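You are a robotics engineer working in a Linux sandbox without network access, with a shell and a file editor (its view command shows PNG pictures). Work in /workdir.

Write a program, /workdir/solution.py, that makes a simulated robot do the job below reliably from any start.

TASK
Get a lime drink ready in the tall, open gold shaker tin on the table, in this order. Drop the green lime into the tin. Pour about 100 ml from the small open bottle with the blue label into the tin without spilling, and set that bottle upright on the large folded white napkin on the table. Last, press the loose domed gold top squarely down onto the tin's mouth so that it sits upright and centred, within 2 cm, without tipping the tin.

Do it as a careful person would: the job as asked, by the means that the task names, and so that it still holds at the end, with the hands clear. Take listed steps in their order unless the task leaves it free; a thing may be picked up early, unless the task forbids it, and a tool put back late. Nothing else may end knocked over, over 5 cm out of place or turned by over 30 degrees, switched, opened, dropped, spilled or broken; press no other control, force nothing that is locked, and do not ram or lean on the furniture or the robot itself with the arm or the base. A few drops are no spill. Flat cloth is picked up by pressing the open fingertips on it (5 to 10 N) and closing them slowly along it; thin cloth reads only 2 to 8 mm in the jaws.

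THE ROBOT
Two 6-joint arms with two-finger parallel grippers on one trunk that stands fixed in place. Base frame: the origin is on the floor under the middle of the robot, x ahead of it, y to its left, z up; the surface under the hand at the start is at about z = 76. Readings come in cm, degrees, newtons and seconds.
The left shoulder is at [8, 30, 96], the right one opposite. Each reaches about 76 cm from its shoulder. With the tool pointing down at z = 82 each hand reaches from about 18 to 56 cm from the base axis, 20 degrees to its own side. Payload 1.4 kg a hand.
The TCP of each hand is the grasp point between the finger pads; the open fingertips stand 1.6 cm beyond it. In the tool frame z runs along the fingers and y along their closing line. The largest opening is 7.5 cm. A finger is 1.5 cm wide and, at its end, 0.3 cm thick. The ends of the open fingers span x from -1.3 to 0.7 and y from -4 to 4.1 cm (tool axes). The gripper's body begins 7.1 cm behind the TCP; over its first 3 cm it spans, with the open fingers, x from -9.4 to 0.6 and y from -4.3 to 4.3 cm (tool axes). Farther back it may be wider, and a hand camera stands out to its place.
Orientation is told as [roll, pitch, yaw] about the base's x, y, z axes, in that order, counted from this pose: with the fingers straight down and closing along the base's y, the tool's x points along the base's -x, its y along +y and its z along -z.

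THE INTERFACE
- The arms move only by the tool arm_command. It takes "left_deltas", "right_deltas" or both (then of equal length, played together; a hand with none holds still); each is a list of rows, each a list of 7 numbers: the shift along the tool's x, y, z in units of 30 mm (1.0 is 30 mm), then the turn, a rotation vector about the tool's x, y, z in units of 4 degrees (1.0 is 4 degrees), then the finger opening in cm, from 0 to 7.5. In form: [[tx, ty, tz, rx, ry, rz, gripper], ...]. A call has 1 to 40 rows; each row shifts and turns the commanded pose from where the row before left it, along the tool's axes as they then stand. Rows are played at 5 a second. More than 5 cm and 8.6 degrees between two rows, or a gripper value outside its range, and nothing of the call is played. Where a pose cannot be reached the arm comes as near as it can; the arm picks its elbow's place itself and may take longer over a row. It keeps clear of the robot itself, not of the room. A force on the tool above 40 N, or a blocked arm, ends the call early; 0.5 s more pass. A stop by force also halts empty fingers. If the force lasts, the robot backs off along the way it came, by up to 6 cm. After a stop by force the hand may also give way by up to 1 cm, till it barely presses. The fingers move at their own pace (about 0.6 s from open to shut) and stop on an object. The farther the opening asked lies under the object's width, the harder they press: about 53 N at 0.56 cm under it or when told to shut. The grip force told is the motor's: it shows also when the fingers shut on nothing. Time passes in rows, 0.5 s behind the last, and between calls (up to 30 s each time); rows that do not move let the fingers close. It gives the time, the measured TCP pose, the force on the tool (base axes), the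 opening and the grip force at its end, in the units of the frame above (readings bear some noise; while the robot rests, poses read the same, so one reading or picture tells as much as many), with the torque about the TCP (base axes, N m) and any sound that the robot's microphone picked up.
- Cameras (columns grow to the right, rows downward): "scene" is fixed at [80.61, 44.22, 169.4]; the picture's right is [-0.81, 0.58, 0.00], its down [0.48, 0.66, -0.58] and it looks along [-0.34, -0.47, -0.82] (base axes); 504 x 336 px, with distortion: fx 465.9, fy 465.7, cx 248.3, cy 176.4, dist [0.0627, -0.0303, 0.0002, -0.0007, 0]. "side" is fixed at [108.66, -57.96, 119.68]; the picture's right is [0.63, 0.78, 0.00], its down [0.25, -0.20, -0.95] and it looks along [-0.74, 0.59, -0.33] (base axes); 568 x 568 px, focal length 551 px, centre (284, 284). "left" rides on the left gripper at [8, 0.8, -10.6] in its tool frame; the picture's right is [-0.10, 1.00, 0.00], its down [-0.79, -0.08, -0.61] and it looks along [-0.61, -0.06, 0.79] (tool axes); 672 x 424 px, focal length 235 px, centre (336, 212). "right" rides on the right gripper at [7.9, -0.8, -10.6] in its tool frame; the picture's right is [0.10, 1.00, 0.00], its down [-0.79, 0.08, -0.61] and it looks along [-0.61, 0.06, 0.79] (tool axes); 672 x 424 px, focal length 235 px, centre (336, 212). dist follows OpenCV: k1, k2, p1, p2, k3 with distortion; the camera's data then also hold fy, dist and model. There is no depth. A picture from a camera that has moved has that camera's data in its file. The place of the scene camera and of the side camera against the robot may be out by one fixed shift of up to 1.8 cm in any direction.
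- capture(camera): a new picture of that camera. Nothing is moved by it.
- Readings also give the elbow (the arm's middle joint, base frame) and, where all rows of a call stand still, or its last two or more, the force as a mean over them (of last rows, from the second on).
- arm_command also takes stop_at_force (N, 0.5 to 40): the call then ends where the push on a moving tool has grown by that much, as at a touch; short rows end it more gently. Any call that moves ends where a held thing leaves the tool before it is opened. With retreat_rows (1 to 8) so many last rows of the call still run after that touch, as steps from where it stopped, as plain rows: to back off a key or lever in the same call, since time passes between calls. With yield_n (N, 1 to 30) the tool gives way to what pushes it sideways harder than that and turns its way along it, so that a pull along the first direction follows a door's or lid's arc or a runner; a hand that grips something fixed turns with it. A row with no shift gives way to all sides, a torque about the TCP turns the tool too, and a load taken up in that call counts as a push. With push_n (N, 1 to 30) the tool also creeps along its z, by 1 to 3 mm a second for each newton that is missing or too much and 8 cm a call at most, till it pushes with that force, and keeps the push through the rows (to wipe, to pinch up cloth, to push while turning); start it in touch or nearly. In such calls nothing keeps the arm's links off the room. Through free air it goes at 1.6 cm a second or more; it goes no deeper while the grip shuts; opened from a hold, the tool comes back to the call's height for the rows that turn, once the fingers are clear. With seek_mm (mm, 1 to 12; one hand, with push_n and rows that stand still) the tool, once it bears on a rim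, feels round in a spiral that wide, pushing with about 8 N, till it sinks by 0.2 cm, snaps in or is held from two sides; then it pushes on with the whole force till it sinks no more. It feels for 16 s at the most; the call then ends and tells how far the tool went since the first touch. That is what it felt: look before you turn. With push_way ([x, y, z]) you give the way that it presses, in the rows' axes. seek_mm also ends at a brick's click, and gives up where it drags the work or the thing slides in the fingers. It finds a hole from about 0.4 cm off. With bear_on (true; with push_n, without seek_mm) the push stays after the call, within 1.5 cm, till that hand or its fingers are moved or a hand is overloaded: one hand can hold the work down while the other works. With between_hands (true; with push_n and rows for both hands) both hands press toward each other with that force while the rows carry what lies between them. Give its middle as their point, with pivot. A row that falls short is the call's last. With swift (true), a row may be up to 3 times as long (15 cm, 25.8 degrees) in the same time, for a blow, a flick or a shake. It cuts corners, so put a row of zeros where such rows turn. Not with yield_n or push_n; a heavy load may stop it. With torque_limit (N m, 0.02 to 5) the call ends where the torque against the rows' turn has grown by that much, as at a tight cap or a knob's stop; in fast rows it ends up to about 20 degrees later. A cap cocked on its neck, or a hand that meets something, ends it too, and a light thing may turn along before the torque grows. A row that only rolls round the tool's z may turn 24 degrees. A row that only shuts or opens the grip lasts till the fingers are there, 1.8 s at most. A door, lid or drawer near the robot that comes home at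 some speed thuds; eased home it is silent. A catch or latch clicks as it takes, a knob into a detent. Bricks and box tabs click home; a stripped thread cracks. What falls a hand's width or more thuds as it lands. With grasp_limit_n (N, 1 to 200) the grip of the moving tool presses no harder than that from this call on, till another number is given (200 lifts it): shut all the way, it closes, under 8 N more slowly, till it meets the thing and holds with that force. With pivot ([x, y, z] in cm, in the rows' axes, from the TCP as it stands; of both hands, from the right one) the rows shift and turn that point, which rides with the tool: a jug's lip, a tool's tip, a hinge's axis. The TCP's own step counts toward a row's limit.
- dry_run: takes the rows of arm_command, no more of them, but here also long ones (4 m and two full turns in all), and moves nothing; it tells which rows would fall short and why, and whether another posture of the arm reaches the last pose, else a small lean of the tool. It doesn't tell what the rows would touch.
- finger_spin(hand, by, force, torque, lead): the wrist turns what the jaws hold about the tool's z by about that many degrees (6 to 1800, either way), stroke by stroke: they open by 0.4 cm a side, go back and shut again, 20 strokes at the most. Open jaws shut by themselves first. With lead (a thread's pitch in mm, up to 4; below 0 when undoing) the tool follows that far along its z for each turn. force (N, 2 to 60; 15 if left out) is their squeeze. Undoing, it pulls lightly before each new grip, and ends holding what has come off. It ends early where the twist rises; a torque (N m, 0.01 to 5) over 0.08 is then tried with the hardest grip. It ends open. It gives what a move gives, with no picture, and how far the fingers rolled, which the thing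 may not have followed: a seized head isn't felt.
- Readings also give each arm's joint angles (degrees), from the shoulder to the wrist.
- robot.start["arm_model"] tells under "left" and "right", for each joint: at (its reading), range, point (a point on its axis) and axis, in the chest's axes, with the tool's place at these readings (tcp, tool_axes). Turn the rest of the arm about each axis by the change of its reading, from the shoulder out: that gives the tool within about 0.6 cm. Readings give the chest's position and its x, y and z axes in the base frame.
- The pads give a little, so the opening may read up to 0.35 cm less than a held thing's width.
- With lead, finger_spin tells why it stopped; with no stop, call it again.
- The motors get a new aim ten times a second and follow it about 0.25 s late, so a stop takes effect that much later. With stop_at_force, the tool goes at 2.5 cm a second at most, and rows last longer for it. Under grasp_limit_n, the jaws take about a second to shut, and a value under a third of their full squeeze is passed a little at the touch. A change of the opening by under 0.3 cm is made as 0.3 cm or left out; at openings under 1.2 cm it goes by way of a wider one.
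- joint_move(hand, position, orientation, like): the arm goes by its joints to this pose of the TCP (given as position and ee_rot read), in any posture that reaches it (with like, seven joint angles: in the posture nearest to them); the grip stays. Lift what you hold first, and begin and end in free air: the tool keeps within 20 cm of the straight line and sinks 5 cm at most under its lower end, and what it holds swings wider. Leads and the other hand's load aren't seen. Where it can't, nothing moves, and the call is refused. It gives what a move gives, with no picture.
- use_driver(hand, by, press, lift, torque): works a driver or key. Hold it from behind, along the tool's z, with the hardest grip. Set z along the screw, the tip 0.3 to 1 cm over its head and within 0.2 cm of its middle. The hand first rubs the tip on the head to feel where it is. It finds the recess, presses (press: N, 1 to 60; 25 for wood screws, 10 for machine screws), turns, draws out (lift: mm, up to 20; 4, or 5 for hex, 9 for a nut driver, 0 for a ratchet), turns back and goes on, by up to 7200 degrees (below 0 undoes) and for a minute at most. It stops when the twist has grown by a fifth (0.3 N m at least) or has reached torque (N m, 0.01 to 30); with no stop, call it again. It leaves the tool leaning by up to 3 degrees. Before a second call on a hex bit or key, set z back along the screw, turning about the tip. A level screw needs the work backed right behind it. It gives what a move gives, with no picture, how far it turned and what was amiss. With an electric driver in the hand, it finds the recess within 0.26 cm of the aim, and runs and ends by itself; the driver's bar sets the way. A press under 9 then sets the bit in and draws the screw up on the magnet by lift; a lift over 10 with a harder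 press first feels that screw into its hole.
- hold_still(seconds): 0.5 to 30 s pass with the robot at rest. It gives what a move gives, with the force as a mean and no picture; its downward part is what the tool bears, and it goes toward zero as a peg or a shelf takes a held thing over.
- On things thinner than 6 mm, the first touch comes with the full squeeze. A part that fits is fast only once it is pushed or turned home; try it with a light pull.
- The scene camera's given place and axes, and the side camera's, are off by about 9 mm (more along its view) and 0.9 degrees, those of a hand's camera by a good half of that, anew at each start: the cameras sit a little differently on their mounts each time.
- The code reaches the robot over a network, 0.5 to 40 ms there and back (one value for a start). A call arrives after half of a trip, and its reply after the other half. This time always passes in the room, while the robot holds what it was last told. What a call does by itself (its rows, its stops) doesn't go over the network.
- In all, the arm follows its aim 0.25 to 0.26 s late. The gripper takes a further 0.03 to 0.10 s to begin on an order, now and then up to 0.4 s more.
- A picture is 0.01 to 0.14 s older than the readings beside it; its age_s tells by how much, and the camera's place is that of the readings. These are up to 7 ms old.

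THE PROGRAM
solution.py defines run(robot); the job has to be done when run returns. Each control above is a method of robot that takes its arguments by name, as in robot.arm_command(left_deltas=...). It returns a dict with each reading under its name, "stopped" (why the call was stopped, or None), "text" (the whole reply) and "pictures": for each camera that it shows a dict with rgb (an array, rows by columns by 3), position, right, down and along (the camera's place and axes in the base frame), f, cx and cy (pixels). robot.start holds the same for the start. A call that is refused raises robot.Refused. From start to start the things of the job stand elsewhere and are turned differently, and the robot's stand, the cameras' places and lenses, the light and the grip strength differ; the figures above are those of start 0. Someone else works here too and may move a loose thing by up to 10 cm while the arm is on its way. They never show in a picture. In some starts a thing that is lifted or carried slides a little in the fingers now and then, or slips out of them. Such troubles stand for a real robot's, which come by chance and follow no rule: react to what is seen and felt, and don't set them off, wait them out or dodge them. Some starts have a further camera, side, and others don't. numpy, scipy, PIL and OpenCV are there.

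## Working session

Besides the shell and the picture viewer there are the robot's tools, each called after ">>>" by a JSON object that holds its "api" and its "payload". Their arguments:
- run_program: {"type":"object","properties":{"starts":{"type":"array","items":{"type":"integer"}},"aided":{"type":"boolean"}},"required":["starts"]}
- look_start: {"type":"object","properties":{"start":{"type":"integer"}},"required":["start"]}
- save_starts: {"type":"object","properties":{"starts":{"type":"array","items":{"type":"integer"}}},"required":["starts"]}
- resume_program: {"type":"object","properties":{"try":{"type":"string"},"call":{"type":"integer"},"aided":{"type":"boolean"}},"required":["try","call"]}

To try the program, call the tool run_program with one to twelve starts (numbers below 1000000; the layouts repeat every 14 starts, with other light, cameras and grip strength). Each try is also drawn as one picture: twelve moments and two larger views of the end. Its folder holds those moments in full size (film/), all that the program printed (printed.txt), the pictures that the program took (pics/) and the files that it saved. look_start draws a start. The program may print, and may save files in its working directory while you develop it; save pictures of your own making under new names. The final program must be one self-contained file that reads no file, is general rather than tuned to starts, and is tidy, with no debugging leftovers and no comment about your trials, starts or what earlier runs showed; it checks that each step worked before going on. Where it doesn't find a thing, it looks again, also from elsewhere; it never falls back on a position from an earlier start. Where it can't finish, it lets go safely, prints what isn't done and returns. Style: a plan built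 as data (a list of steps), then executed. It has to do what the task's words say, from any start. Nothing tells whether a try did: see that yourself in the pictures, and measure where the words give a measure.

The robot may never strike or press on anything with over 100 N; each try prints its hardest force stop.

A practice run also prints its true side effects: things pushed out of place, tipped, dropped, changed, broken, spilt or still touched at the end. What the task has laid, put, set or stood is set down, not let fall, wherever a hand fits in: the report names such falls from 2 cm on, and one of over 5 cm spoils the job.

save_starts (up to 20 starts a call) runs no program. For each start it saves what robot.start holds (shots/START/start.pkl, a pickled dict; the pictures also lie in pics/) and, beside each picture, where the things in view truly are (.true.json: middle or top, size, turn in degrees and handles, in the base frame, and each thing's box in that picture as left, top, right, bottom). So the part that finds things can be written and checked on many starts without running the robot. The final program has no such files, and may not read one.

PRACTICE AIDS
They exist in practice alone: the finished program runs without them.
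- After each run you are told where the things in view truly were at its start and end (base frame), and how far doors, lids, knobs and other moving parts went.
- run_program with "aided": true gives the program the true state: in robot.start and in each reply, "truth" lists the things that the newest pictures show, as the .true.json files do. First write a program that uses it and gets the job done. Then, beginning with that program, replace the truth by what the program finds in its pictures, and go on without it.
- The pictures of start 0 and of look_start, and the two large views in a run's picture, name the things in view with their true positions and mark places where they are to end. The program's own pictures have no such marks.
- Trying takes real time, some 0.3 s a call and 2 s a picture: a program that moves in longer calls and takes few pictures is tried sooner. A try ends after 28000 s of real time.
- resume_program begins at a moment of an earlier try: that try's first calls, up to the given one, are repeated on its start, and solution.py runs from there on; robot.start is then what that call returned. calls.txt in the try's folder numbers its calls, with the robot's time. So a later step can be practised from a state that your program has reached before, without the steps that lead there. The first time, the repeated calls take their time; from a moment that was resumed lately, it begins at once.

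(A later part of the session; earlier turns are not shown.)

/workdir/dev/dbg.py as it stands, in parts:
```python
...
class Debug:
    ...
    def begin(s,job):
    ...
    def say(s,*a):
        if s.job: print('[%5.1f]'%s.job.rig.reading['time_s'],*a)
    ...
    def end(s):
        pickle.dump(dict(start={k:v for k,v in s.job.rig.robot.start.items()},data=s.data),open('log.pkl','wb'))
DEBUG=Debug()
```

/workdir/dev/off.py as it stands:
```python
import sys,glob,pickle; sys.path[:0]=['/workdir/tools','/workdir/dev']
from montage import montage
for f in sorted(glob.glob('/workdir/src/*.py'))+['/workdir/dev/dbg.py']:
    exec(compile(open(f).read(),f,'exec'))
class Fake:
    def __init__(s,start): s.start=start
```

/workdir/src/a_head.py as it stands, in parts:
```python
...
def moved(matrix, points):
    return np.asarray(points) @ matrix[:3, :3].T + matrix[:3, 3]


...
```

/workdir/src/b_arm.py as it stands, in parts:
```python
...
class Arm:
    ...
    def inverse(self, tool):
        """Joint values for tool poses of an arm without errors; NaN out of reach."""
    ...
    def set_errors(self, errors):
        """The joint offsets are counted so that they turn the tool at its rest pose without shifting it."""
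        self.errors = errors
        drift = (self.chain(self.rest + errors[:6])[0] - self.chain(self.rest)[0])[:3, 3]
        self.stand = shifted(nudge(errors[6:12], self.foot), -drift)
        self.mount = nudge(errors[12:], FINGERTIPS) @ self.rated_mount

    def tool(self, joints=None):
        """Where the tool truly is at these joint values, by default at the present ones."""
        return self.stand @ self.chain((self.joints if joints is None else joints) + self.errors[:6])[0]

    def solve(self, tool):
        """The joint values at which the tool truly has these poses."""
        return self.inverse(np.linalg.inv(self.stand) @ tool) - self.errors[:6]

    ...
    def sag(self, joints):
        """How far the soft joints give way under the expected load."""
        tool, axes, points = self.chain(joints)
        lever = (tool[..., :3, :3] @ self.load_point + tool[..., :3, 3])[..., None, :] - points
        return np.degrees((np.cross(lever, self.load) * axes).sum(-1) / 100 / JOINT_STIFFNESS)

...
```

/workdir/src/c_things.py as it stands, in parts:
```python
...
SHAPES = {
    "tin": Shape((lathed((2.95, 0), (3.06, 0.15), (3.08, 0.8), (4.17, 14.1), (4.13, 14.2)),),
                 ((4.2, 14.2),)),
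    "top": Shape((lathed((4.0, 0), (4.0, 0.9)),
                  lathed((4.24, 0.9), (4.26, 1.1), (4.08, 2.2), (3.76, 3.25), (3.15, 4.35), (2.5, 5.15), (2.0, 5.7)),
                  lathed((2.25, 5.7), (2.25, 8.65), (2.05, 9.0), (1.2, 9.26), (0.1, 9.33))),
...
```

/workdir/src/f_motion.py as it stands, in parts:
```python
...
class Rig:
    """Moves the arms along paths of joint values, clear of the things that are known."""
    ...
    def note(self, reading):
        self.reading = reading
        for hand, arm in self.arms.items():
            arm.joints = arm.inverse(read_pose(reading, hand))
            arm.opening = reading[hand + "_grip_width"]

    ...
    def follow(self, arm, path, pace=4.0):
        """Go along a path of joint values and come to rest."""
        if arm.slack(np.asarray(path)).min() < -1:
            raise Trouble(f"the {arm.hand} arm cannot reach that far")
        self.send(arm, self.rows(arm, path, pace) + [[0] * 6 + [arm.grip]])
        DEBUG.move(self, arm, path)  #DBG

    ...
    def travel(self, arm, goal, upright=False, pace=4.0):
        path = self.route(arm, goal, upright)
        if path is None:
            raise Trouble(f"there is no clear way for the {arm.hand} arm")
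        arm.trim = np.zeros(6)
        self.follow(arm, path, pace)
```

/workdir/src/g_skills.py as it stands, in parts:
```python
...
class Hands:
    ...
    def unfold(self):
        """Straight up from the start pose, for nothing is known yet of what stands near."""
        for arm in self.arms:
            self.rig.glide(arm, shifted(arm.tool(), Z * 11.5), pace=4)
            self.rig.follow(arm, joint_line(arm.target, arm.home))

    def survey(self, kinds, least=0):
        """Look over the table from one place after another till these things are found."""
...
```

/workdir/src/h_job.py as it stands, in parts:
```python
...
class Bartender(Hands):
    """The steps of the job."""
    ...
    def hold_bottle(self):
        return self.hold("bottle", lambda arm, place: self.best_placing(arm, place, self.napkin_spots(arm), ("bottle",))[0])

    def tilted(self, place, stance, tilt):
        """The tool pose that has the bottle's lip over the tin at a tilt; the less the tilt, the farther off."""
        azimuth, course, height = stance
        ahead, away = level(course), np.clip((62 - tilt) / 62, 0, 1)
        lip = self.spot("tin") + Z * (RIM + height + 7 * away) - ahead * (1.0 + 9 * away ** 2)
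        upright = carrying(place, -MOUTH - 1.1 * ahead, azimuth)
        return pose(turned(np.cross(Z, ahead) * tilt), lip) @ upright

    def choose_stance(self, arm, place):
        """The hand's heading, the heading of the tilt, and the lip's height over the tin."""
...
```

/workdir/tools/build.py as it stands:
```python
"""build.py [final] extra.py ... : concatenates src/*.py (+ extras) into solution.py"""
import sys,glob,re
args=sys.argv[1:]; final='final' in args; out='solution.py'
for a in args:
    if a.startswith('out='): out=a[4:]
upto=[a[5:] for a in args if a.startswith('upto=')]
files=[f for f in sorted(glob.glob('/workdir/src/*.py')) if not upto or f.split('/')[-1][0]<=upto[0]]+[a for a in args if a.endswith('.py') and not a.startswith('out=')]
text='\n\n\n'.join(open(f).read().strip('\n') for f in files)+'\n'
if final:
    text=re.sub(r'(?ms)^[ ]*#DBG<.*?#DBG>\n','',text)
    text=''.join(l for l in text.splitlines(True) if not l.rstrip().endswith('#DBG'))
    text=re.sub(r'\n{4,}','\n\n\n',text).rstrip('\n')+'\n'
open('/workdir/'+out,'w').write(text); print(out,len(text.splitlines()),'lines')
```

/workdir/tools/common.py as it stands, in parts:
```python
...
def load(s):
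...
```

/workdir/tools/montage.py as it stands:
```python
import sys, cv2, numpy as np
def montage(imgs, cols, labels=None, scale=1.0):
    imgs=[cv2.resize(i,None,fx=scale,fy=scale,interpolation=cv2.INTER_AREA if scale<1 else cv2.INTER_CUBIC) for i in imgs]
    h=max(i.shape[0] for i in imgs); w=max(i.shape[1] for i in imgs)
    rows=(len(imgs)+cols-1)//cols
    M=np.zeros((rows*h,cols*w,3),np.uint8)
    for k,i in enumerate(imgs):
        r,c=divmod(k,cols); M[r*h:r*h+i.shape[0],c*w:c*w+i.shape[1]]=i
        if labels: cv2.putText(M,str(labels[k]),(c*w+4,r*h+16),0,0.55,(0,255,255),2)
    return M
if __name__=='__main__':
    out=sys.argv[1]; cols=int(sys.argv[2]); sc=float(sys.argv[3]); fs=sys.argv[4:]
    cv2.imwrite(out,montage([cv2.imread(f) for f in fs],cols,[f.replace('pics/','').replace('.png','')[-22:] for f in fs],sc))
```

```bash
cd /workdir && tail -n +14 runs/010_start22/printed.txt | cut -c1-260 | head -90
```

```text
    moved lime 29.3 10.4
[ 74.0] look 13 l tin[ 0.   0.1 -0. ] nap[ 0.1  0.1 -0.1] lim[-0.2  0.3  0. ]/12:13 | bot 0.20/0.74
[ 74.0] look 14 r tin[ 0.   0.1 -0. ] top[-0.1  0.2  0.1] nap[ 0.1  0.1 -0.1] bot[ 0.1 -0.   0. ] | 
[ 78.9] !! ['heard: thud']
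[ 80.9] lbow: [8.1, -29.18, 122.4]
left joints allow a turn about the tool's z of: [130.0, -110.0]
chest position: [-0.0, 0.0, 96.0]
chest axes: [[1.0, 0.0, 0.0], [0.0, 1.0, 0.0], [0.0, 0.0, 1.0]]
heard: thud
[ 88.1] look 16 l tin[ 0.   0.1 -0. ] top[-0.1  0.2  0.1] nap[ 0.1  0.1 -0.1] bot[ 0.1 -0.   0. ] | bot 0.66/0.66 bot 0.65/0.65 bot 0.66/0.66 bot 0.65/0.65
[ 88.1] look 17 r tin[ 0.   0.1 -0. ] top[-0.1  0.2  0.1] nap[ 0.1  0.1 -0.1] bot[ 0.1 -0.   0. ] | 
[ 88.1] grasp bottle right 55 20
    moved bottle 14.4 -0.1
[ 92.7] look 18 r tin[ 0.   0.1 -0. ] top[-0.1  0.2  0.1] nap[ 0.1  0.1 -0.1] bot[0.7 0.2 0. ] | 
    moved bottle 14.3 0.5
[ 96.8] look 19 r nap[ 0.1  0.1 -0.1] bot[ 0.3  1.  -0. ] | bot 0.70/0.70
    moved bottle 35.4 0.5
[100.6] look 20 r nap[ 0.1  0.1 -0.1] bot[-0.1 -0.6  0. ] | top 0.35/0.64 top 0.35/0.64 top 0.33/0.61 top 0.18/0.31 bot 0.65/0.65 bot 0.35/0.35 bot 0.65/0.65 bot 0.64/0.64
    moved top 23.7 7.5
[103.5] look 21 r top[ 0.4 -0.8  0.1] nap[ 0.1  0.1 -0.1] bot[-0.1 -0.5  0. ] | 
[108.9] gripped bottle 5.29 off centre [ 0.13  0.06 -0.  ]
[113.1] look 23 r nap[ 0.1  0.  -0.1] bot[-0.1 -0.4  0.3]/1:1 | tin 0.08/0.23 top 0.26/0.64 top 0.31/0.74 top 0.30/0.70 top 0.15/0.44 bot 0.66/0.70
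    moved bottle 16.1 3.7
[116.4] look 24 l tin[ 0.1  0.1 -0. ] top[0.4 0.3 0. ] bot[0.  0.1 0.4]/2:1 | nap 0.13/0.33 bot 0.70/0.74
[119.8] stance [ 57.32 123.32   8.  ] 37.31909692814846
    moved bottle 17.0 0.9
[123.7] look 25 r bot[-0.2 -0.2  0.5]/2:1 | tin 0.37/0.76 tin 0.33/0.73 tin 0.34/0.69 bot 0.64/0.69
    moved bottle 20.9 0.6
[127.1] look 26 l bot[0.1 0.2 0.2]/1:1 | nap 0.38/1.00 nap 0.38/1.00 nap 0.27/0.47 nap 0.27/0.52 bot 0.63/0.67
solution.py:1225: RuntimeWarning: divide by zero encountered in divide
  readings.append(np.r_[((arm.joints - arm.inverse(arm.command)) / per_newton)[1:4], self.rig.reading[arm.hand + "_ft_force"], self.rig.reading[arm.hand + "_wrist_torque"]])
[143.7] weigh [ 5.2   1.91  3.44  6.18  1.4  -2.65 -0.05  0.06  0.02] [ 0.35  6.38  2.28 -5.2  -1.87 -3.13  0.02 -0.03  0.02] [ 2.77  4.15  2.86  0.49 -0.23 -2.89 -0.02  0.02  0.02]
    moved bottle 15.6 1.0
[144.8] look 27 r bot[-0.2 -0.3  0.6]/1:0 | tin 0.39/0.80 tin 0.36/0.73 tin 0.32/0.70 bot 0.63/0.69
    moved bottle 14.7 0.6
[144.8] look 28 l bot[0.  0.1 0.3]/1:0 | nap 0.34/0.92 nap 0.34/0.92 nap 0.27/0.45 nap 0.05/0.12 bot 0.56/0.61
[148.5] LAG right [-6.05  0.02 -3.69  4.57 18.68 19.3 ]
[149.2] LAG right [-6.04  0.02 -3.71  4.6  18.67 19.31]
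[150.0] LAG right [-5.91  0.01 -3.7   4.57 18.14 19.09]
[150.7] LAG right [-5.92 -0.   -3.68  4.57 18.15 19.09]
[151.4] LAG right [-5.92 -0.   -3.68  4.57 18.15 19.09]
[151.4] look 29 r tin[0.  0.1 0. ] | bot 0.56/0.59
[151.4] look 30 l bot[0.1 0.2 0.3]/37:37 | nap 0.26/0.96 nap 0.28/0.51 nap 0.27/1.00 nap 0.24/0.57
[157.4] LAG right [-8.69 -2.41 -4.4  18.13 25.76 19.96]
[164.0] tilt 78 47.50098520782212 ([55.3, -4.1, 94.5], 47, [86.3, 102.6])
    moved bottle 23.7 0.6
[164.0] look 31 r tin[0.1 0.1 0. ] bot[ 0.1 -0.1  0.3]/48:47 | bot 0.64/0.68
[164.0] look 32 l nap[ 0.1  0.1 -0.1] bot[ 0.2 -0.1  0.2]/48:47 | 
[164.0] tilt 78 48.35978949588288 6.599999999999994
[166.7] LAG right [ 13.14  -3.64   1.83   9.04 -30.58 -31.77]
[168.2] LAG right [ 13.14  -5.13   3.84   7.52 -30.58 -31.77]
[170.1] LAG right [ 12.59  -3.03   3.16   8.24 -30.53 -31.22]
[172.0] LAG right [ 13.03  -4.97   4.45   6.97 -30.41 -31.26]
[173.9] LAG right [ 12.5   -3.12   2.68   8.99 -30.33 -31.  ]
[175.9] LAG right [ 13.1   -4.95   4.37   7.25 -30.4  -31.04]
[177.8] LAG right [ 12.56  -3.15   3.09   8.27 -30.47 -31.06]
[179.7] LAG right [ 13.12  -5.07   4.42   7.11 -30.37 -31.14]
[181.6] LAG right [ 12.51  -2.96   2.47   9.09 -30.39 -31.07]
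[182.8] LAG right [ 12.71  -4.43   4.48   7.55 -30.31 -31.12]
[182.8] weigh [ -5.65 -23.01  22.9    3.85   2.8   -3.32   0.01   0.08   0.01] [-10.42 -17.9   21.48  -4.43  -2.87  -2.4    0.07   0.     0.02] [ -8.04 -20.45  22.19  -0.29  -0.03  -2.86   0.04   0.04   0.01]
[184.9] LAG right [ -2.15   6.02  -9.36 -30.65 -23.72   4.2 ]
[186.4] LAG right [  0.68   1.46   2.06 -32.24   5.72   6.87]
[187.9] LAG right [  0.71  -2.49   2.93  -0.2   14.48 -11.28]
[189.0] LAG right [ 0.73 -1.72 -2.31 11.64  4.57 -9.71]
    moved bottle 26.1 0.0
[189.0] look 33 r bot[-0.  -0.2  0.1]/3:4 | tin 0.29/0.94 tin 0.30/0.97
[189.0] look 34 l bot[-0.  -0.1  0.2]/3:4 | nap 0.27/0.93 nap 0.28/0.50 nap 0.28/0.97 nap 0.04/0.09
[194.3] LAG right [ -4.68 -10.39 -11.82  34.38   3.87 -21.82]
[195.8] LAG right [  0.8  -13.34   2.58  19.61 -10.72   5.53]
[196.9] LAG right [  2.93 -10.15   6.86   2.78 -10.71   7.27]
[197.7] LAG right [ 3.36 -8.84  7.    0.28 -9.92  6.52]
[198.4] LAG right [ 3.36 -8.85  7.03  0.26 -9.93  6.53]
    moved tin 60.7 1.8
    moved bottle 35.8 0.4
[198.4] look 35 r tin[-0.7  0.9 -0. ] bot[-0.4  0.9  0.2]/62:61 | nap 0.22/0.69 nap 0.23/0.72 nap 0.17/0.47 nap 0.01/0.03 bot 0.61/0.66
    moved tin 71.4 0.9
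[198.4] look 36 l tin[ 0.4 -0.6  0. ] | nap 0.27/0.66 nap 0.21/0.32 nap 0.16/0.24 nap 0.39/0.62 bot 0.35/1.06
[205.8] LAG right [ 2.66 -8.34  4.11  9.01 -9.28 11.11]
[212.3] tilt 82 77.90583572724081 ([53.4, -7.0, 99.8], 77, [94.7, 104.9])
    moved tin 74.4 52.0
    moved napkin 52.0 1.5
    moved bottle 30.6 -0.1
[212.3] look 37 r tin[-0.8  0.8 -0. ] nap[-0.4  1.2 -0.1] bot[-0.5  0.8  0.3]/77:77 | top 0.17/0.45 bot 0.66/0.70
    moved tin 59.0 0.3
[212.3] look 38 l tin[ 0.5 -0.5  0. ] | nap 0.22/0.33 nap 0.18/0.26 nap 0.39/0.63 bot 0.37/0.88
[212.3] tilt 82 76.99886588836016 6.5
[213.9] LAG right [ 23.58 -12.24  13.87   4.5  -65.41 -53.38]
[215.5] LAG right [ 23.58 -13.72  15.86   3.01 -65.5  -53.32]
[217.4] LAG right [ 24.04 -10.94  11.76   6.44 -67.19 -54.36]
[219.3] LAG right [ 23.91 -13.9   15.86   3.4  -67.09 -54.46]
```

View /workdir/runs/010_start22/film.png

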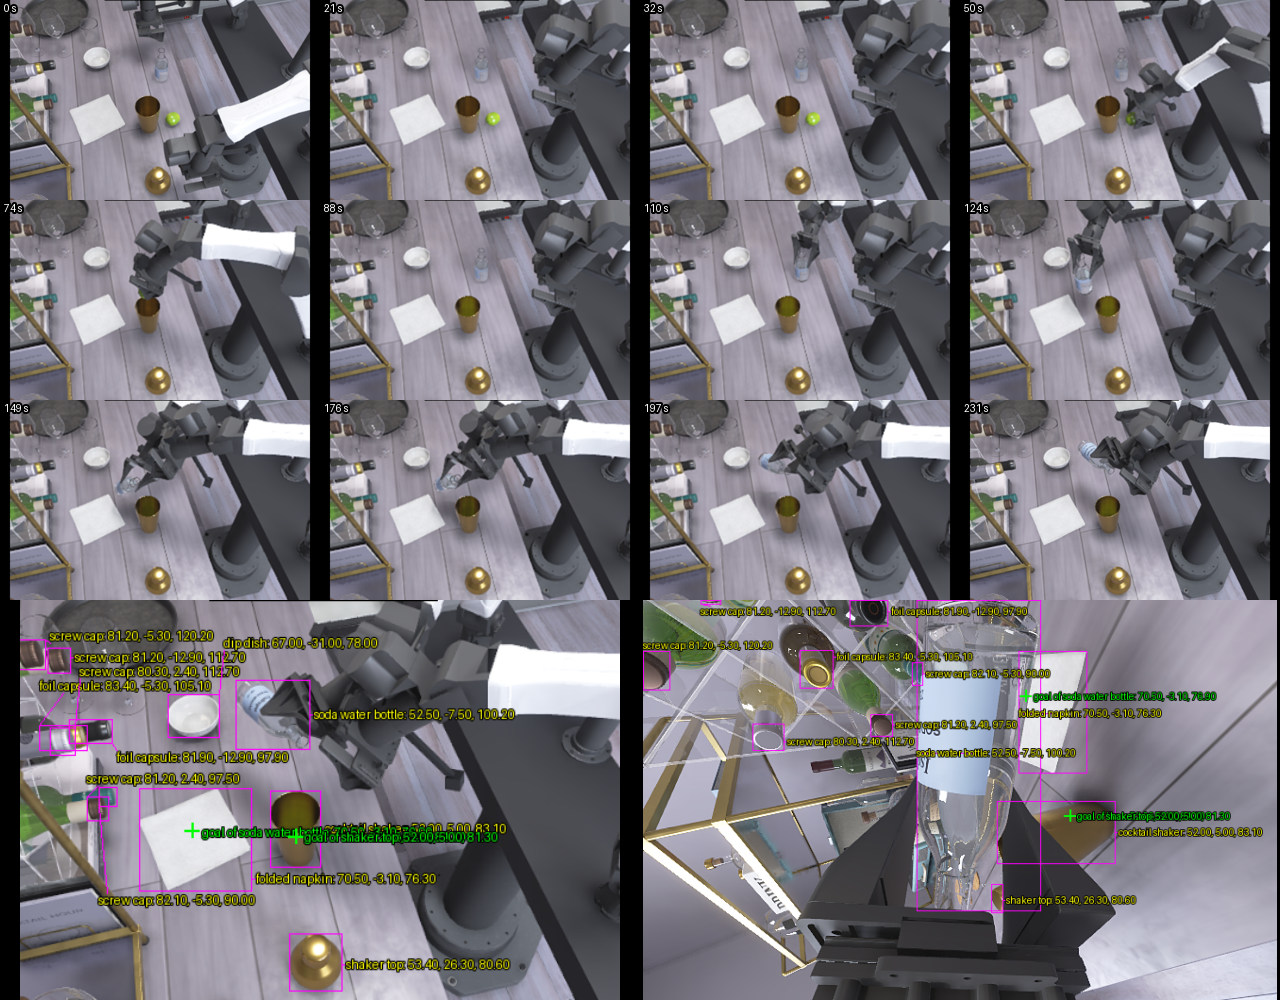

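```bash
cd /workdir && cat > dev/t17.py <<'E'
exec(open('/workdir/dev/off.py').read())
L=pickle.load(open('runs/010_start22/log.pkl','rb'))
rig=Rig(Fake(L['start'])); print(rig.arms['right'].limits.T)
print(L['start']['arm_model']['right']['range'])
k=0
for d in L['data']:
    if d[0]=='move' and d[1]=='right':
        k+=1
        if 8<k<42: print(k,'tgt',d[2][-1],'got',d[3],'cmd',d[4])
E
python3 dev/t17.py; sed -n 60,100p runs/010_start22/calls.txt | tr '\n' ';'
```

```text
[[-100.    -88.     23.76  -88.    -88.   -118.  ]
 [ 100.    118.    175.     88.     88.    118.  ]]
[[-148.0, 173.0], [-88.0, 118.0], [0.0, 0.0], [2.0, 175.0], [-88.0, 88.0], [2.0, 178.0], [-118.0, 118.0]]
9 tgt [20.  0. 80. 85.  0.  0.] got [19.97  0.63 80.42 84.85  0.46 -0.22] cmd [20. -0. 80. 85.  0.  0.]
10 tgt [ 21.72 -12.43 121.77  40.     0.97   1.62] got [ 21.64 -12.29 121.58  40.38   0.72   1.67] cmd [ 21.72 -12.43 121.77  40.     0.97   1.62]
11 tgt [  0.53  11.99  95.39  65.95  31.36 -77.92] got [  0.84  11.44  95.91  65.65  30.69 -77.29] cmd [  0.53  11.99  95.39  65.95  31.36 -77.92]
12 tgt [ -9.93   8.7  156.28 -35.18  60.17 -35.88] got [ -9.62   8.05 156.11 -34.72  59.36 -35.9 ] cmd [ -9.93   8.7  156.28 -35.18  60.17 -35.88]
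13 tgt [ -4.39  14.35 153.38 -43.05  55.81 -29.72] got [ -4.37  13.93 154.07 -43.08  55.94 -29.87] cmd [ -4.39  14.35 153.38 -43.05  55.81 -29.72]
14 tgt [  2.12  19.07 149.96 -48.92  50.25 -24.17] got [  2.01  18.66 150.61 -49.03  50.46 -24.14] cmd [  2.12  19.07 149.96 -48.92  50.25 -24.17]
15 tgt [  2.12  19.07 149.96 -48.92  50.25 -24.17] got [  2.07  18.93 149.97 -49.01  50.45 -24.1 ] cmd [  2.22  19.39 149.44 -48.83  50.08 -24.19]
16 tgt [  2.12  16.29 149.63 -45.81  50.25 -24.17] got [  2.25  17.2  149.63 -46.42  49.97 -23.99] cmd [  2.21  15.88 148.54 -48.26  51.08 -24.2 ]
17 tgt [  2.07  -3.14 141.64 -18.37  50.29 -24.21] got [  2.26  -2.21 141.7  -18.87  50.05 -23.96] cmd [  2.17  -3.56 140.36 -20.81  51.12 -24.24]
18 tgt [ 16.43  30.92  92.89  -9.93  39.6  -16.42] got [ 16.4   29.74  94.01 -10.74  39.53 -16.55] cmd [ 16.43  29.75  92.01 -12.94  40.27 -16.43]
19 tgt [ 16.43  32.42  90.89  -8.43  39.6  -16.42] got [ 16.43  31.35  91.78  -8.87  39.47 -16.49] cmd [ 16.43  31.24  90.01 -11.39  40.3  -16.42]
20 tgt [ 16.43  29.42  94.89 -11.43  39.6  -16.42] got [ 16.46  30.2   94.48 -10.73  39.38 -16.4 ] cmd [ 16.43  28.26  94.   -14.48  40.25 -16.44]
21 tgt [ 16.43  32.42  90.89  -8.43  39.6  -16.42] got [ 16.43  31.33  91.91  -9.1   39.5  -16.41] cmd [ 16.43  31.24  90.01 -11.39  40.3  -16.42]
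22 tgt [ 16.43  29.42  94.89 -11.43  39.6  -16.42] got [ 16.44  30.24  94.76 -11.33  39.36 -16.25] cmd [ 16.43  28.26  94.   -14.48  40.25 -16.44]
23 tgt [ 16.43  32.42  90.89  -8.43  39.6  -16.42] got [ 16.47  31.42  91.76  -8.93  39.45 -16.38] cmd [ 16.43  31.24  90.01 -11.39  40.3  -16.42]
24 tgt [ 16.43  29.42  94.89 -11.43  39.6  -16.42] got [ 16.49  30.2   94.82 -11.5   39.32 -16.26] cmd [ 16.43  28.26  94.   -14.48  40.25 -16.44]
25 tgt [ 16.43  32.42  90.89  -8.43  39.6  -16.42] got [ 16.5   31.38  92.01  -9.32  39.33 -16.34] cmd [ 16.43  31.24  90.01 -11.39  40.3  -16.42]
26 tgt [ 16.43  29.42  94.89 -11.43  39.6  -16.42] got [ 16.41  30.48  94.2  -10.53  39.54 -16.3 ] cmd [ 16.43  28.26  94.   -14.48  40.25 -16.44]
27 tgt [ 16.43  30.92  92.89  -9.93  39.6  -16.42] got [ 16.44  30.55  94.15 -10.56  39.5  -16.31] cmd [ 16.43  29.75  92.01 -12.94  40.27 -16.43]
28 tgt [ 16.43  30.92  92.89  -9.93  39.6  -16.42] got [ 16.5   30.59  92.9   -9.64  39.46 -16.38] cmd [ 16.42  30.1   91.04 -12.29  40.32 -16.51]
29 tgt [ 35.44  28.79  97.94  -6.98  -7.91 -63.21] got [ 29.39  28.82  94.25  -2.4   10.77 -43.91] cmd [ 35.44  27.97  96.06  -9.61  -8.48 -64.13]
30 tgt [ 35.44  28.79  97.94  -6.98  -7.91 -63.21] got [ 29.4   28.82  94.22  -2.38  10.76 -43.9 ] cmd [ 40.28  27.95  99.01 -13.27 -23.43 -79.58]
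31 tgt [ 35.44  28.79  97.94  -6.98  -7.91 -63.21] got [ 29.54  28.8   94.24  -2.41  10.23 -44.12] cmd [ 45.12  27.93 101.98 -16.95 -38.36 -95.02]
32 tgt [ 35.44  28.79  97.94  -6.98  -7.91 -63.21] got [ 29.53  28.79  94.25  -2.41  10.24 -44.12] cmd [  49.84   27.93  104.94  -20.61  -52.88 -110.29]
33 tgt [ 35.44  28.79  97.94  -6.98  -7.91 -63.21] got [ 29.53  28.79  94.25  -2.41  10.24 -44.12] cmd [  54.58   27.93  107.89  -24.26  -67.4  -125.56]
34 tgt [ 37.8   28.47  98.76 -10.32 -17.53 -75.74] got [ 29.1   26.06  94.36   7.81   8.24 -55.78] cmd [  56.93   27.61  108.72  -27.56  -77.19 -138.19]
35 tgt [ 16.32  30.35  93.84 -11.72  39.89 -14.86] got [ 29.45  26.71  95.67  -2.69   9.31 -46.63] cmd [ 35.45  29.49 103.81 -28.77 -18.34 -76.38]
36 tgt [ 16.32  31.85  91.84 -10.22  39.89 -14.86] got [ 29.45  26.72  95.68  -2.71   9.31 -46.63] cmd [ 35.45  30.98 101.81 -27.23 -18.31 -76.36]
37 tgt [ 16.32  28.85  95.84 -13.22  39.89 -14.86] got [ 28.91  25.82  99.    -4.99   9.36 -46.08] cmd [ 35.45  28.   105.81 -30.31 -18.36 -76.39]
38 tgt [ 16.32  31.85  91.84 -10.22  39.89 -14.86] got [ 29.35  26.88  96.29  -3.26   9.48 -46.12] cmd [ 35.45  30.98 101.81 -27.23 -18.31 -76.36]
39 tgt [ 16.32  28.85  95.84 -13.22  39.89 -14.86] got [ 28.82  25.74  98.52  -4.23   9.55 -45.86] cmd [ 35.45  28.   105.81 -30.31 -18.36 -76.39]
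40 tgt [ 16.32  31.85  91.84 -10.22  39.89 -14.86] got [ 29.42  26.9   96.2   -2.98   9.49 -45.9 ] cmd [ 35.45  30.98 101.81 -27.23 -18.31 -76.36]
41 tgt [ 16.32  28.85  95.84 -13.22  39.89 -14.86] got [ 28.87  25.7   98.93  -4.96   9.42 -45.92] cmd [ 35.45  28.   105.81 -30.31 -18.36 -76.39]
60 105.7 s arm_command;61 106.8 s arm_command;62 106.8 s capture;63 108.9 s arm_command;64 110.4 s arm_command;65 113.1 s arm_command;66 113.1 s capture;67 116.4 s arm_command;68 116.4 s capture;69 119.8 s arm_command;70 123.7 s arm_command;71 123.7 s capture;72 127.1 s arm_command;73 127.1 s capture;74 129.1 s arm_command;75 131.0 s arm_command;76 132.9 s arm_command;77 134.8 s arm_command;78 136.8 s arm_command;79 138.7 s arm_command;80 140.6 s arm_command;81 142.5 s arm_command;82 143.7 s arm_command;83 144.8 s arm_command;84 144.8 s capture;85 145.2 s capture;86 148.5 s arm_command;87 149.2 s arm_command;88 150.0 s arm_command;89 150.7 s arm_command;90 151.4 s arm_command;91 151.4 s capture;92 151.8 s capture;93 157.4 s arm_command;94 164.0 s hold_still;95 164.0 s capture;96 164.4 s capture;97 166.7 s arm_command;98 168.2 s arm_command;99 170.1 s arm_command;100 172.0 s arm_command;
```

```bash
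cd /workdir && ls runs/010_start22/film; python3 - <<'E'
import cv2,glob,sys
sys.path.insert(0,'tools')
from montage import montage
f=sorted(glob.glob('runs/010_start22/film/*'))
ims=[cv2.imread(f[7]),cv2.imread(f[8]),cv2.imread('runs/010_start22/v029.jpg'),cv2.imread('runs/010_start22/v030.jpg')]
ims=[cv2.resize(i,(672,424)) for i in ims]
cv2.imwrite('out/m1.png',montage(ims,2,[7,8,29,30],1.0))
E
```

```text
00_0s.png
01_21s.png
02_32s.png
03_50s.png
04_74s.png
05_88s.png
06_110s.png
07_124s.png
08_149s.png
09_176s.png
10_197s.png
11_231s.png
```

View /workdir/out/m1.png

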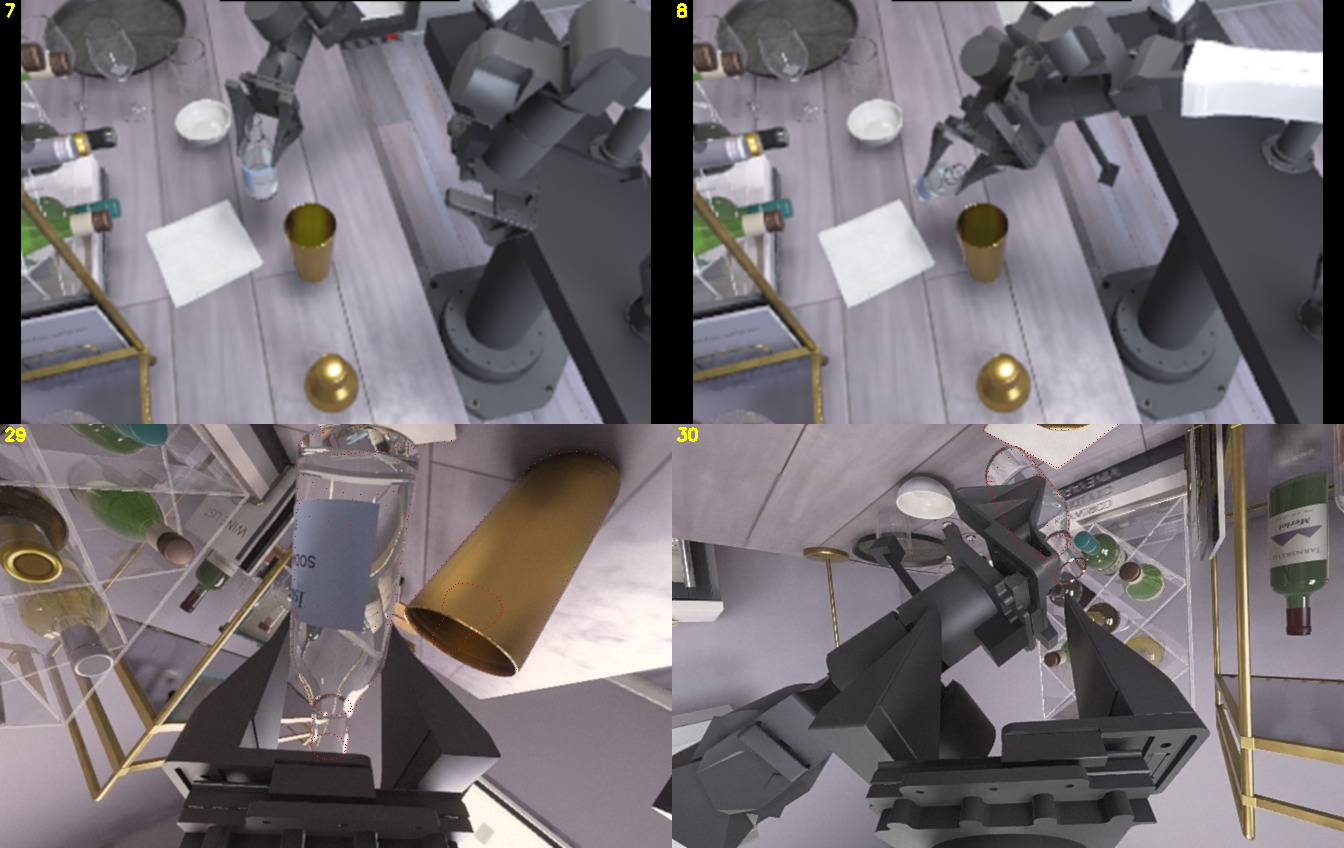

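```bash
cd /workdir && cat > dev/t17.py <<'E'
exec(open('/workdir/dev/off.py').read())
L=pickle.load(open('runs/010_start22/log.pkl','rb'))
ims=[];ns=[]
for d in L['data']:
    if d[0]=='weigh': print(d[1]); 
    if d[0]=='look' and d[1]['n'] in (18,19,20,21,24,25,26,28):
        e=d[1]; im=e['pic']['rgb'][:,:,::-1]
        rig=Rig(Fake(L['start']))
        for h,a in rig.arms.items(): a.set_errors(e['errors'][h]); a.joints=e['joints'][h]
        pl,hd=e['things']['bottle']; T=rig.arms[hd].tool()@pl if hd else pl
        a=rig.arms[e['hand']]; S=np.linalg.inv(a.tool()@a.mount)@T
        c=moved(S,Z*8); u=c[:2]/c[2]*234.8+[335.5,211.5]; r=11*234.8/c[2]
        up=moved(S,Z*12); v=up[:2]/up[2]*234.8+[335.5,211.5]-u
        ang=np.degrees(np.arctan2(v[0],-v[1]))
        M=cv2.getRotationMatrix2D(tuple(u),ang,250/r); M[:,2]+=np.array([150,250])-u
        ims.append(cv2.warpAffine(np.ascontiguousarray(im),M,(300,500),flags=cv2.INTER_CUBIC)); ns.append(e['n'])
cv2.imwrite('out/m1.png',montage(ims,4,ns,1.0))
E
python3 dev/t17.py | head -9
```

```text
[[ 0.29  5.99  2.53 -5.3  -1.6  -2.6   0.01 -0.04  0.04]
 [ 4.99  1.62  3.74  6.5   1.6  -2.7  -0.03  0.06  0.03]
 [ 0.23  6.44  2.29 -6.   -1.7  -3.3   0.02 -0.01  0.04]
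 [ 5.1   2.58  3.12  6.3   1.4  -3.   -0.05  0.04  0.02]
 [ 0.46  5.94  2.47 -5.2  -1.8  -3.4   0.01 -0.05  0.01]
 [ 4.98  2.76  2.95  5.9   1.1  -1.8  -0.07  0.04  0.05]
 [ 0.36  6.78  2.07 -4.4  -2.1  -2.7   0.02 -0.02  0.02]
 [ 5.71  0.68  3.96  6.    1.5  -3.1  -0.06  0.1  -0.03]]
[[-10.73 -19.64  21.72  -1.4   -0.6   -1.1    0.04   0.01  -0.01]
```

View /workdir/out/m1.png

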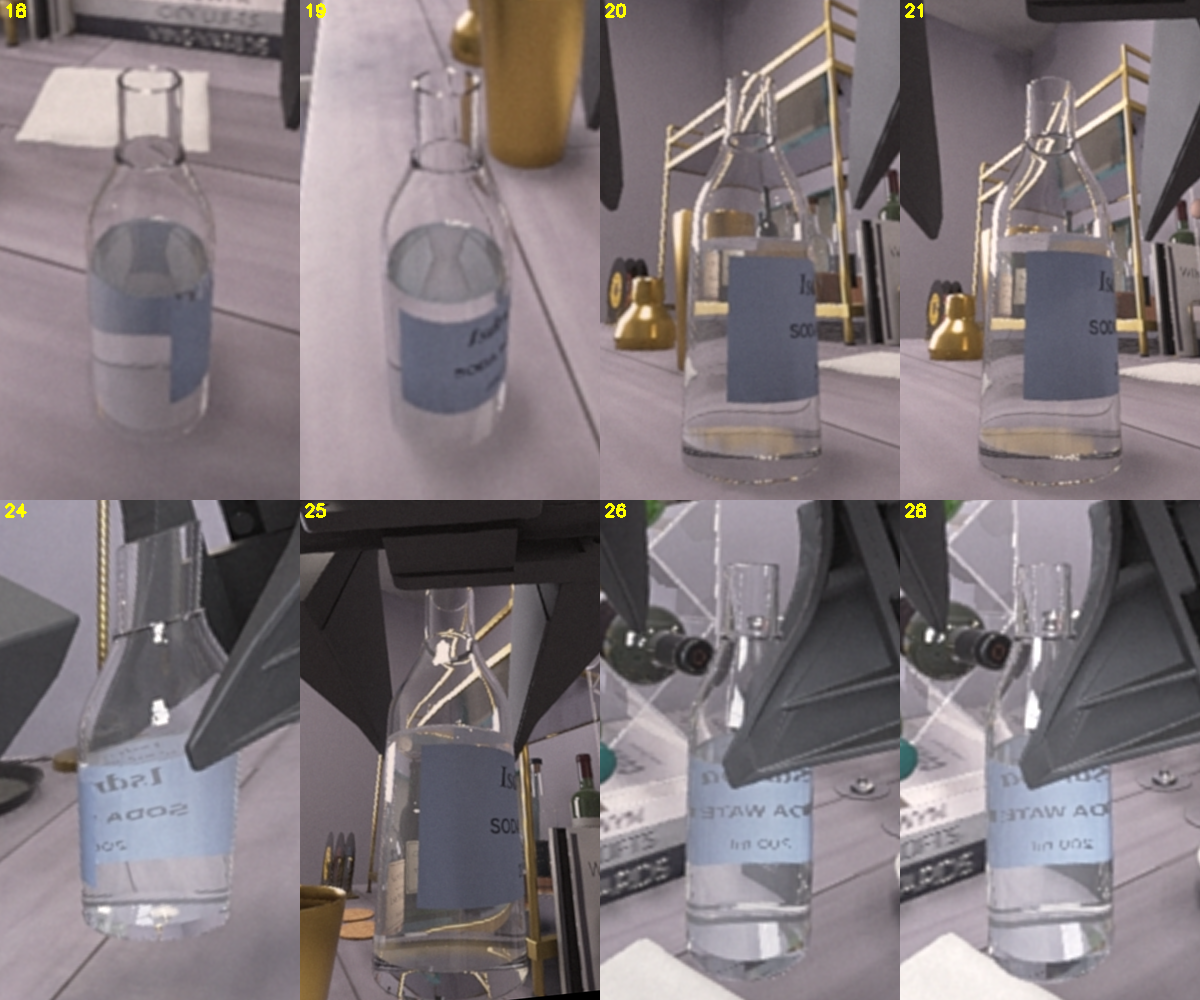

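```bash
cd /workdir && cat > dev/exp5.py <<'E'
def run(robot):
    job = Bartender(robot); DEBUG.begin(job); rig=job.rig
    try:
        job.unfold(); job.survey(list(SHAPES), least=1)
        arm=job.hold_bottle()
        stance = job.choose_stance(arm, arm.held.place)
        rig.travel(arm, arm.solve(job.tilted(arm.held.place, stance, 0)), upright=True, pace=2.5)
        middle=arm.target.copy()
        def probe(tag,delta,pace,n=4,rest=0):
            out=[]
            for side in (1,-1)*n:
                rig.follow(arm,[middle+side*np.array(delta,float)],pace=pace)
                if rest: rig.note(rig.robot.hold_still(seconds=rest))
                r=rig.reading; ja=np.array(r[arm.hand+'_joint angles'])[[0,1,3,4,5,6]]-[0,0,0,0,90,0]
                cmd=arm.inverse(arm.command)
                out.append(np.r_[(arm.joints-cmd)[1:4],(ja-cmd)[1:4],r[arm.hand+'_ft_force'],r[arm.hand+'_wrist_torque']])
            out=np.array(out); DEBUG.say(tag,'per N',(arm.sag(middle)/3)[1:4]); print(out[::2]); print(out[1::2]); print('mean',out[2:].mean(0))
        probe('j4 slow',[0,0,0,2.5,0,0],0.15)
        probe('j4 fast',[0,0,0,2.5,0,0],1.5)
        probe('all slow',[0,1.5,-2,1.5,0,0],0.1)
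        probe('all same sense',[0,1.5,1.5,1.5,0,0],0.3)
        probe('all same sense, rest',[0,1.5,1.5,1.5,0,0],0.3,rest=3)
        probe('j4 wide',[0,0,0,5,0,0],0.3,rest=1)
    finally:
        DEBUG.end()
E
python3 tools/build.py dev/dbg.py dev/exp5.py
```

```text
solution.py 1404 lines
```

>>> {"api": "run_program", "payload": {"starts": [22], "aided": true}}

```text
start 22: the program ran to its end; ended at 358 s after 94 calls; force stops 0; side effects: mixer is still touched; picture: runs/011_start22/film.png
truly, at the start (base frame, cm): lime middle [42.8, 4.9, 78.3], turned 28.0 degrees; cocktail shaker middle [52.0, 5.0, 83.1], turned -90.0 degrees; soda water bottle middle [42.1, -16.6, 84.1], turned 48.0 degrees; folded napkin middle [70.5, -3.1, 76.3], turned -164.0 degrees; shaker top middle [53.4, 26.3, 80.6], turned -127.0 degrees; dip dish middle [67.0, -31.0, 78.0], turned -90.0 degrees; record brush middle [69.0, 35.0, 77.1], turned -98.0 degrees; tumbler middle [68.0, -46.0, 80.6], turned -90.0 degrees; coaster middle [69.0, 49.0, 76.3], turned -80.0 degrees; wine glass middle [81.0, -41.0, 86.2], turned -90.0 degrees; coaster middle [69.0, 61.0, 76.3], turned -90.0 degrees
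truly, at the end (base frame, cm): lime middle [42.8, 4.9, 78.3], turned 28.0 degrees; cocktail shaker middle [52.0, 5.0, 83.1], turned -90.0 degrees; soda water bottle middle [58.5, -3.7, 98.5], turned 50.0 degrees; folded napkin middle [70.5, -3.1, 76.3], turned -164.0 degrees; shaker top middle [53.4, 26.3, 80.6], turned -127.0 degrees; screw cap middle [81.2, 2.4, 97.5], turned 90.0 degrees; foil capsule middle [81.9, -12.9, 97.9], turned 90.0 degrees; screw cap middle [82.1, -5.3, 90.0], turned 90.0 degrees; foil capsule middle [83.4, -5.3, 105.1], turned 90.0 degrees; screw cap middle [80.3, 2.4, 112.7], turned 90.0 degrees; screw cap middle [81.2, -12.9, 112.7], turned 90.0 degrees; screw cap middle [81.2, -5.3, 120.2], turned 90.0 degrees; dip dish middle [67.0, -31.0, 78.0], turned -90.0 degrees; booklet middle [91.6, 12.8, 85.5], turned 0.0 degrees; wine list middle [92.4, 11.3, 85.5], its own corners [[83.3, 11.4, 76.4], [101.5, 11.4, 76.4], [101.5, 11.6, 94.6], [83.3, 11.7, 94.6]], 4% lying open; booklet middle [92.2, 14.2, 85.5], turned 0.0 degrees
2  0.    0.04]
 [ 1.8   0.78  3.28  1.73  0.87  3.23  6.2   1.5  -2.   -0.04  0.05  0.05]
 [ 1.83  0.82  3.53  1.83  0.77  3.63  5.2   2.1  -4.   -0.01  0.08 -0.06]
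 [ 1.77  0.58  3.64  1.73  0.67  3.63  6.1   1.1  -3.3  -0.05  0.01  0.02]]
mean [ 0.83  1.42  2.97  0.79  1.47  3.   -0.15  0.25 -3.17 -0.02  0.02  0.01]
[209.1] all same sense per N [0.39 0.3  1.01]
[[-0.09  1.51  2.54 -0.08  1.63  2.49 -2.1  -0.3  -1.5  -0.03 -0.01  0.03]
 [-0.11  1.09  2.31 -0.18  1.23  2.19 -0.5   0.3   0.    0.01 -0.02 -0.01]
 [-0.29  1.37  2.43 -0.38  1.53  2.29  0.   -0.4  -0.6  -0.01  0.09 -0.03]
 [-0.42  1.67  2.17 -0.48  1.83  2.09  0.4  -0.9  -1.8   0.   -0.02  0.03]]
[[ 1.75  1.63  3.42  1.76  1.7   3.37  2.1   0.4  -4.9  -0.03  0.06  0.01]
 [ 1.79  1.67  3.44  1.76  1.8   3.37 -0.2  -0.5  -6.   -0.02 -0.03 -0.02]
 [ 1.64  1.66  3.62  1.56  1.8   3.67  2.8   1.   -4.2  -0.02  0.03 -0.01]
 [ 1.38  2.32  3.24  1.36  2.3   3.37  2.6   0.8  -4.6  -0.01  0.06  0.02]]
mean [ 0.66  1.63  2.87  0.6   1.75  2.83  0.85  0.05 -2.87 -0.01  0.02 -0.  ]
[294.2] all same sense, rest per N [0.39 0.3  1.01]
[[-0.45  1.82  2.29 -0.48  1.93  2.29 -1.9  -0.5  -1.2   0.02 -0.05  0.01]
 [-0.6   2.    2.13 -0.68  2.03  2.19  0.   -0.5  -0.5   0.01  0.02  0.01]
 [-0.63  2.14  2.1  -0.68  2.23  2.09 -0.8  -0.3  -1.1   0.01 -0.04  0.  ]
 [-0.81  2.18  2.38 -0.88  2.33  2.29 -2.9  -0.5  -2.   -0.01 -0.02  0.  ]]
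[[ 1.25  2.26  3.52  1.26  2.4   3.47  1.    0.4  -5.2   0.03  0.01  0.  ]
 [ 1.05  2.36  3.44  1.06  2.4   3.37  2.5   0.4  -4.9  -0.01  0.08  0.01]
 [ 1.1   2.73  3.04  1.06  2.8   3.07  0.7   0.   -6.3  -0.04  0.05  0.  ]
 [ 0.83  2.88  3.21  0.76  3.    3.17  0.    0.2  -5.   -0.01  0.02 -0.08]]
mean [ 0.16  2.38  2.72  0.1   2.46  2.69 -0.08 -0.12 -3.3  -0.01  0.02 -0.01]
[358.3] j4 wide per N [0.39 0.3  1.01]
[[-0.64  2.15  2.26 -0.69  2.24  2.26  0.9   0.3  -1.   -0.01 -0.01 -0.09]
 [-0.58  2.6   2.37 -0.59  2.64  2.26 -2.9  -1.1  -3.4  -0.02 -0.04 -0.02]
 [-0.5   2.56  2.19 -0.59  2.74  2.16 -1.1  -0.2  -2.1   0.01  0.01  0.05]
 [-0.4   2.51  2.2  -0.49  2.64  2.26  0.4   0.1  -0.9  -0.02  0.03  0.03]]
[[-0.6   2.79  2.71 -0.63  2.79  2.69 -0.4  -0.4  -1.5  -0.04  0.06  0.01]
 [-0.47  2.7   2.72 -0.53  2.79  2.69 -0.5  -0.1  -2.7  -0.02  0.05  0.  ]
 [-0.42  2.53  3.07 -0.43  2.69  2.89 -2.5  -0.4  -3.   -0.06  0.    0.01]
 [-0.39  2.44  4.12 -0.43  2.59  3.99 -1.7  -0.7  -2.6   0.    0.05  0.02]]
mean [-0.46  2.56  2.78 -0.51  2.68  2.71 -1.38 -0.4  -2.45 -0.02  0.02  0.02]
```

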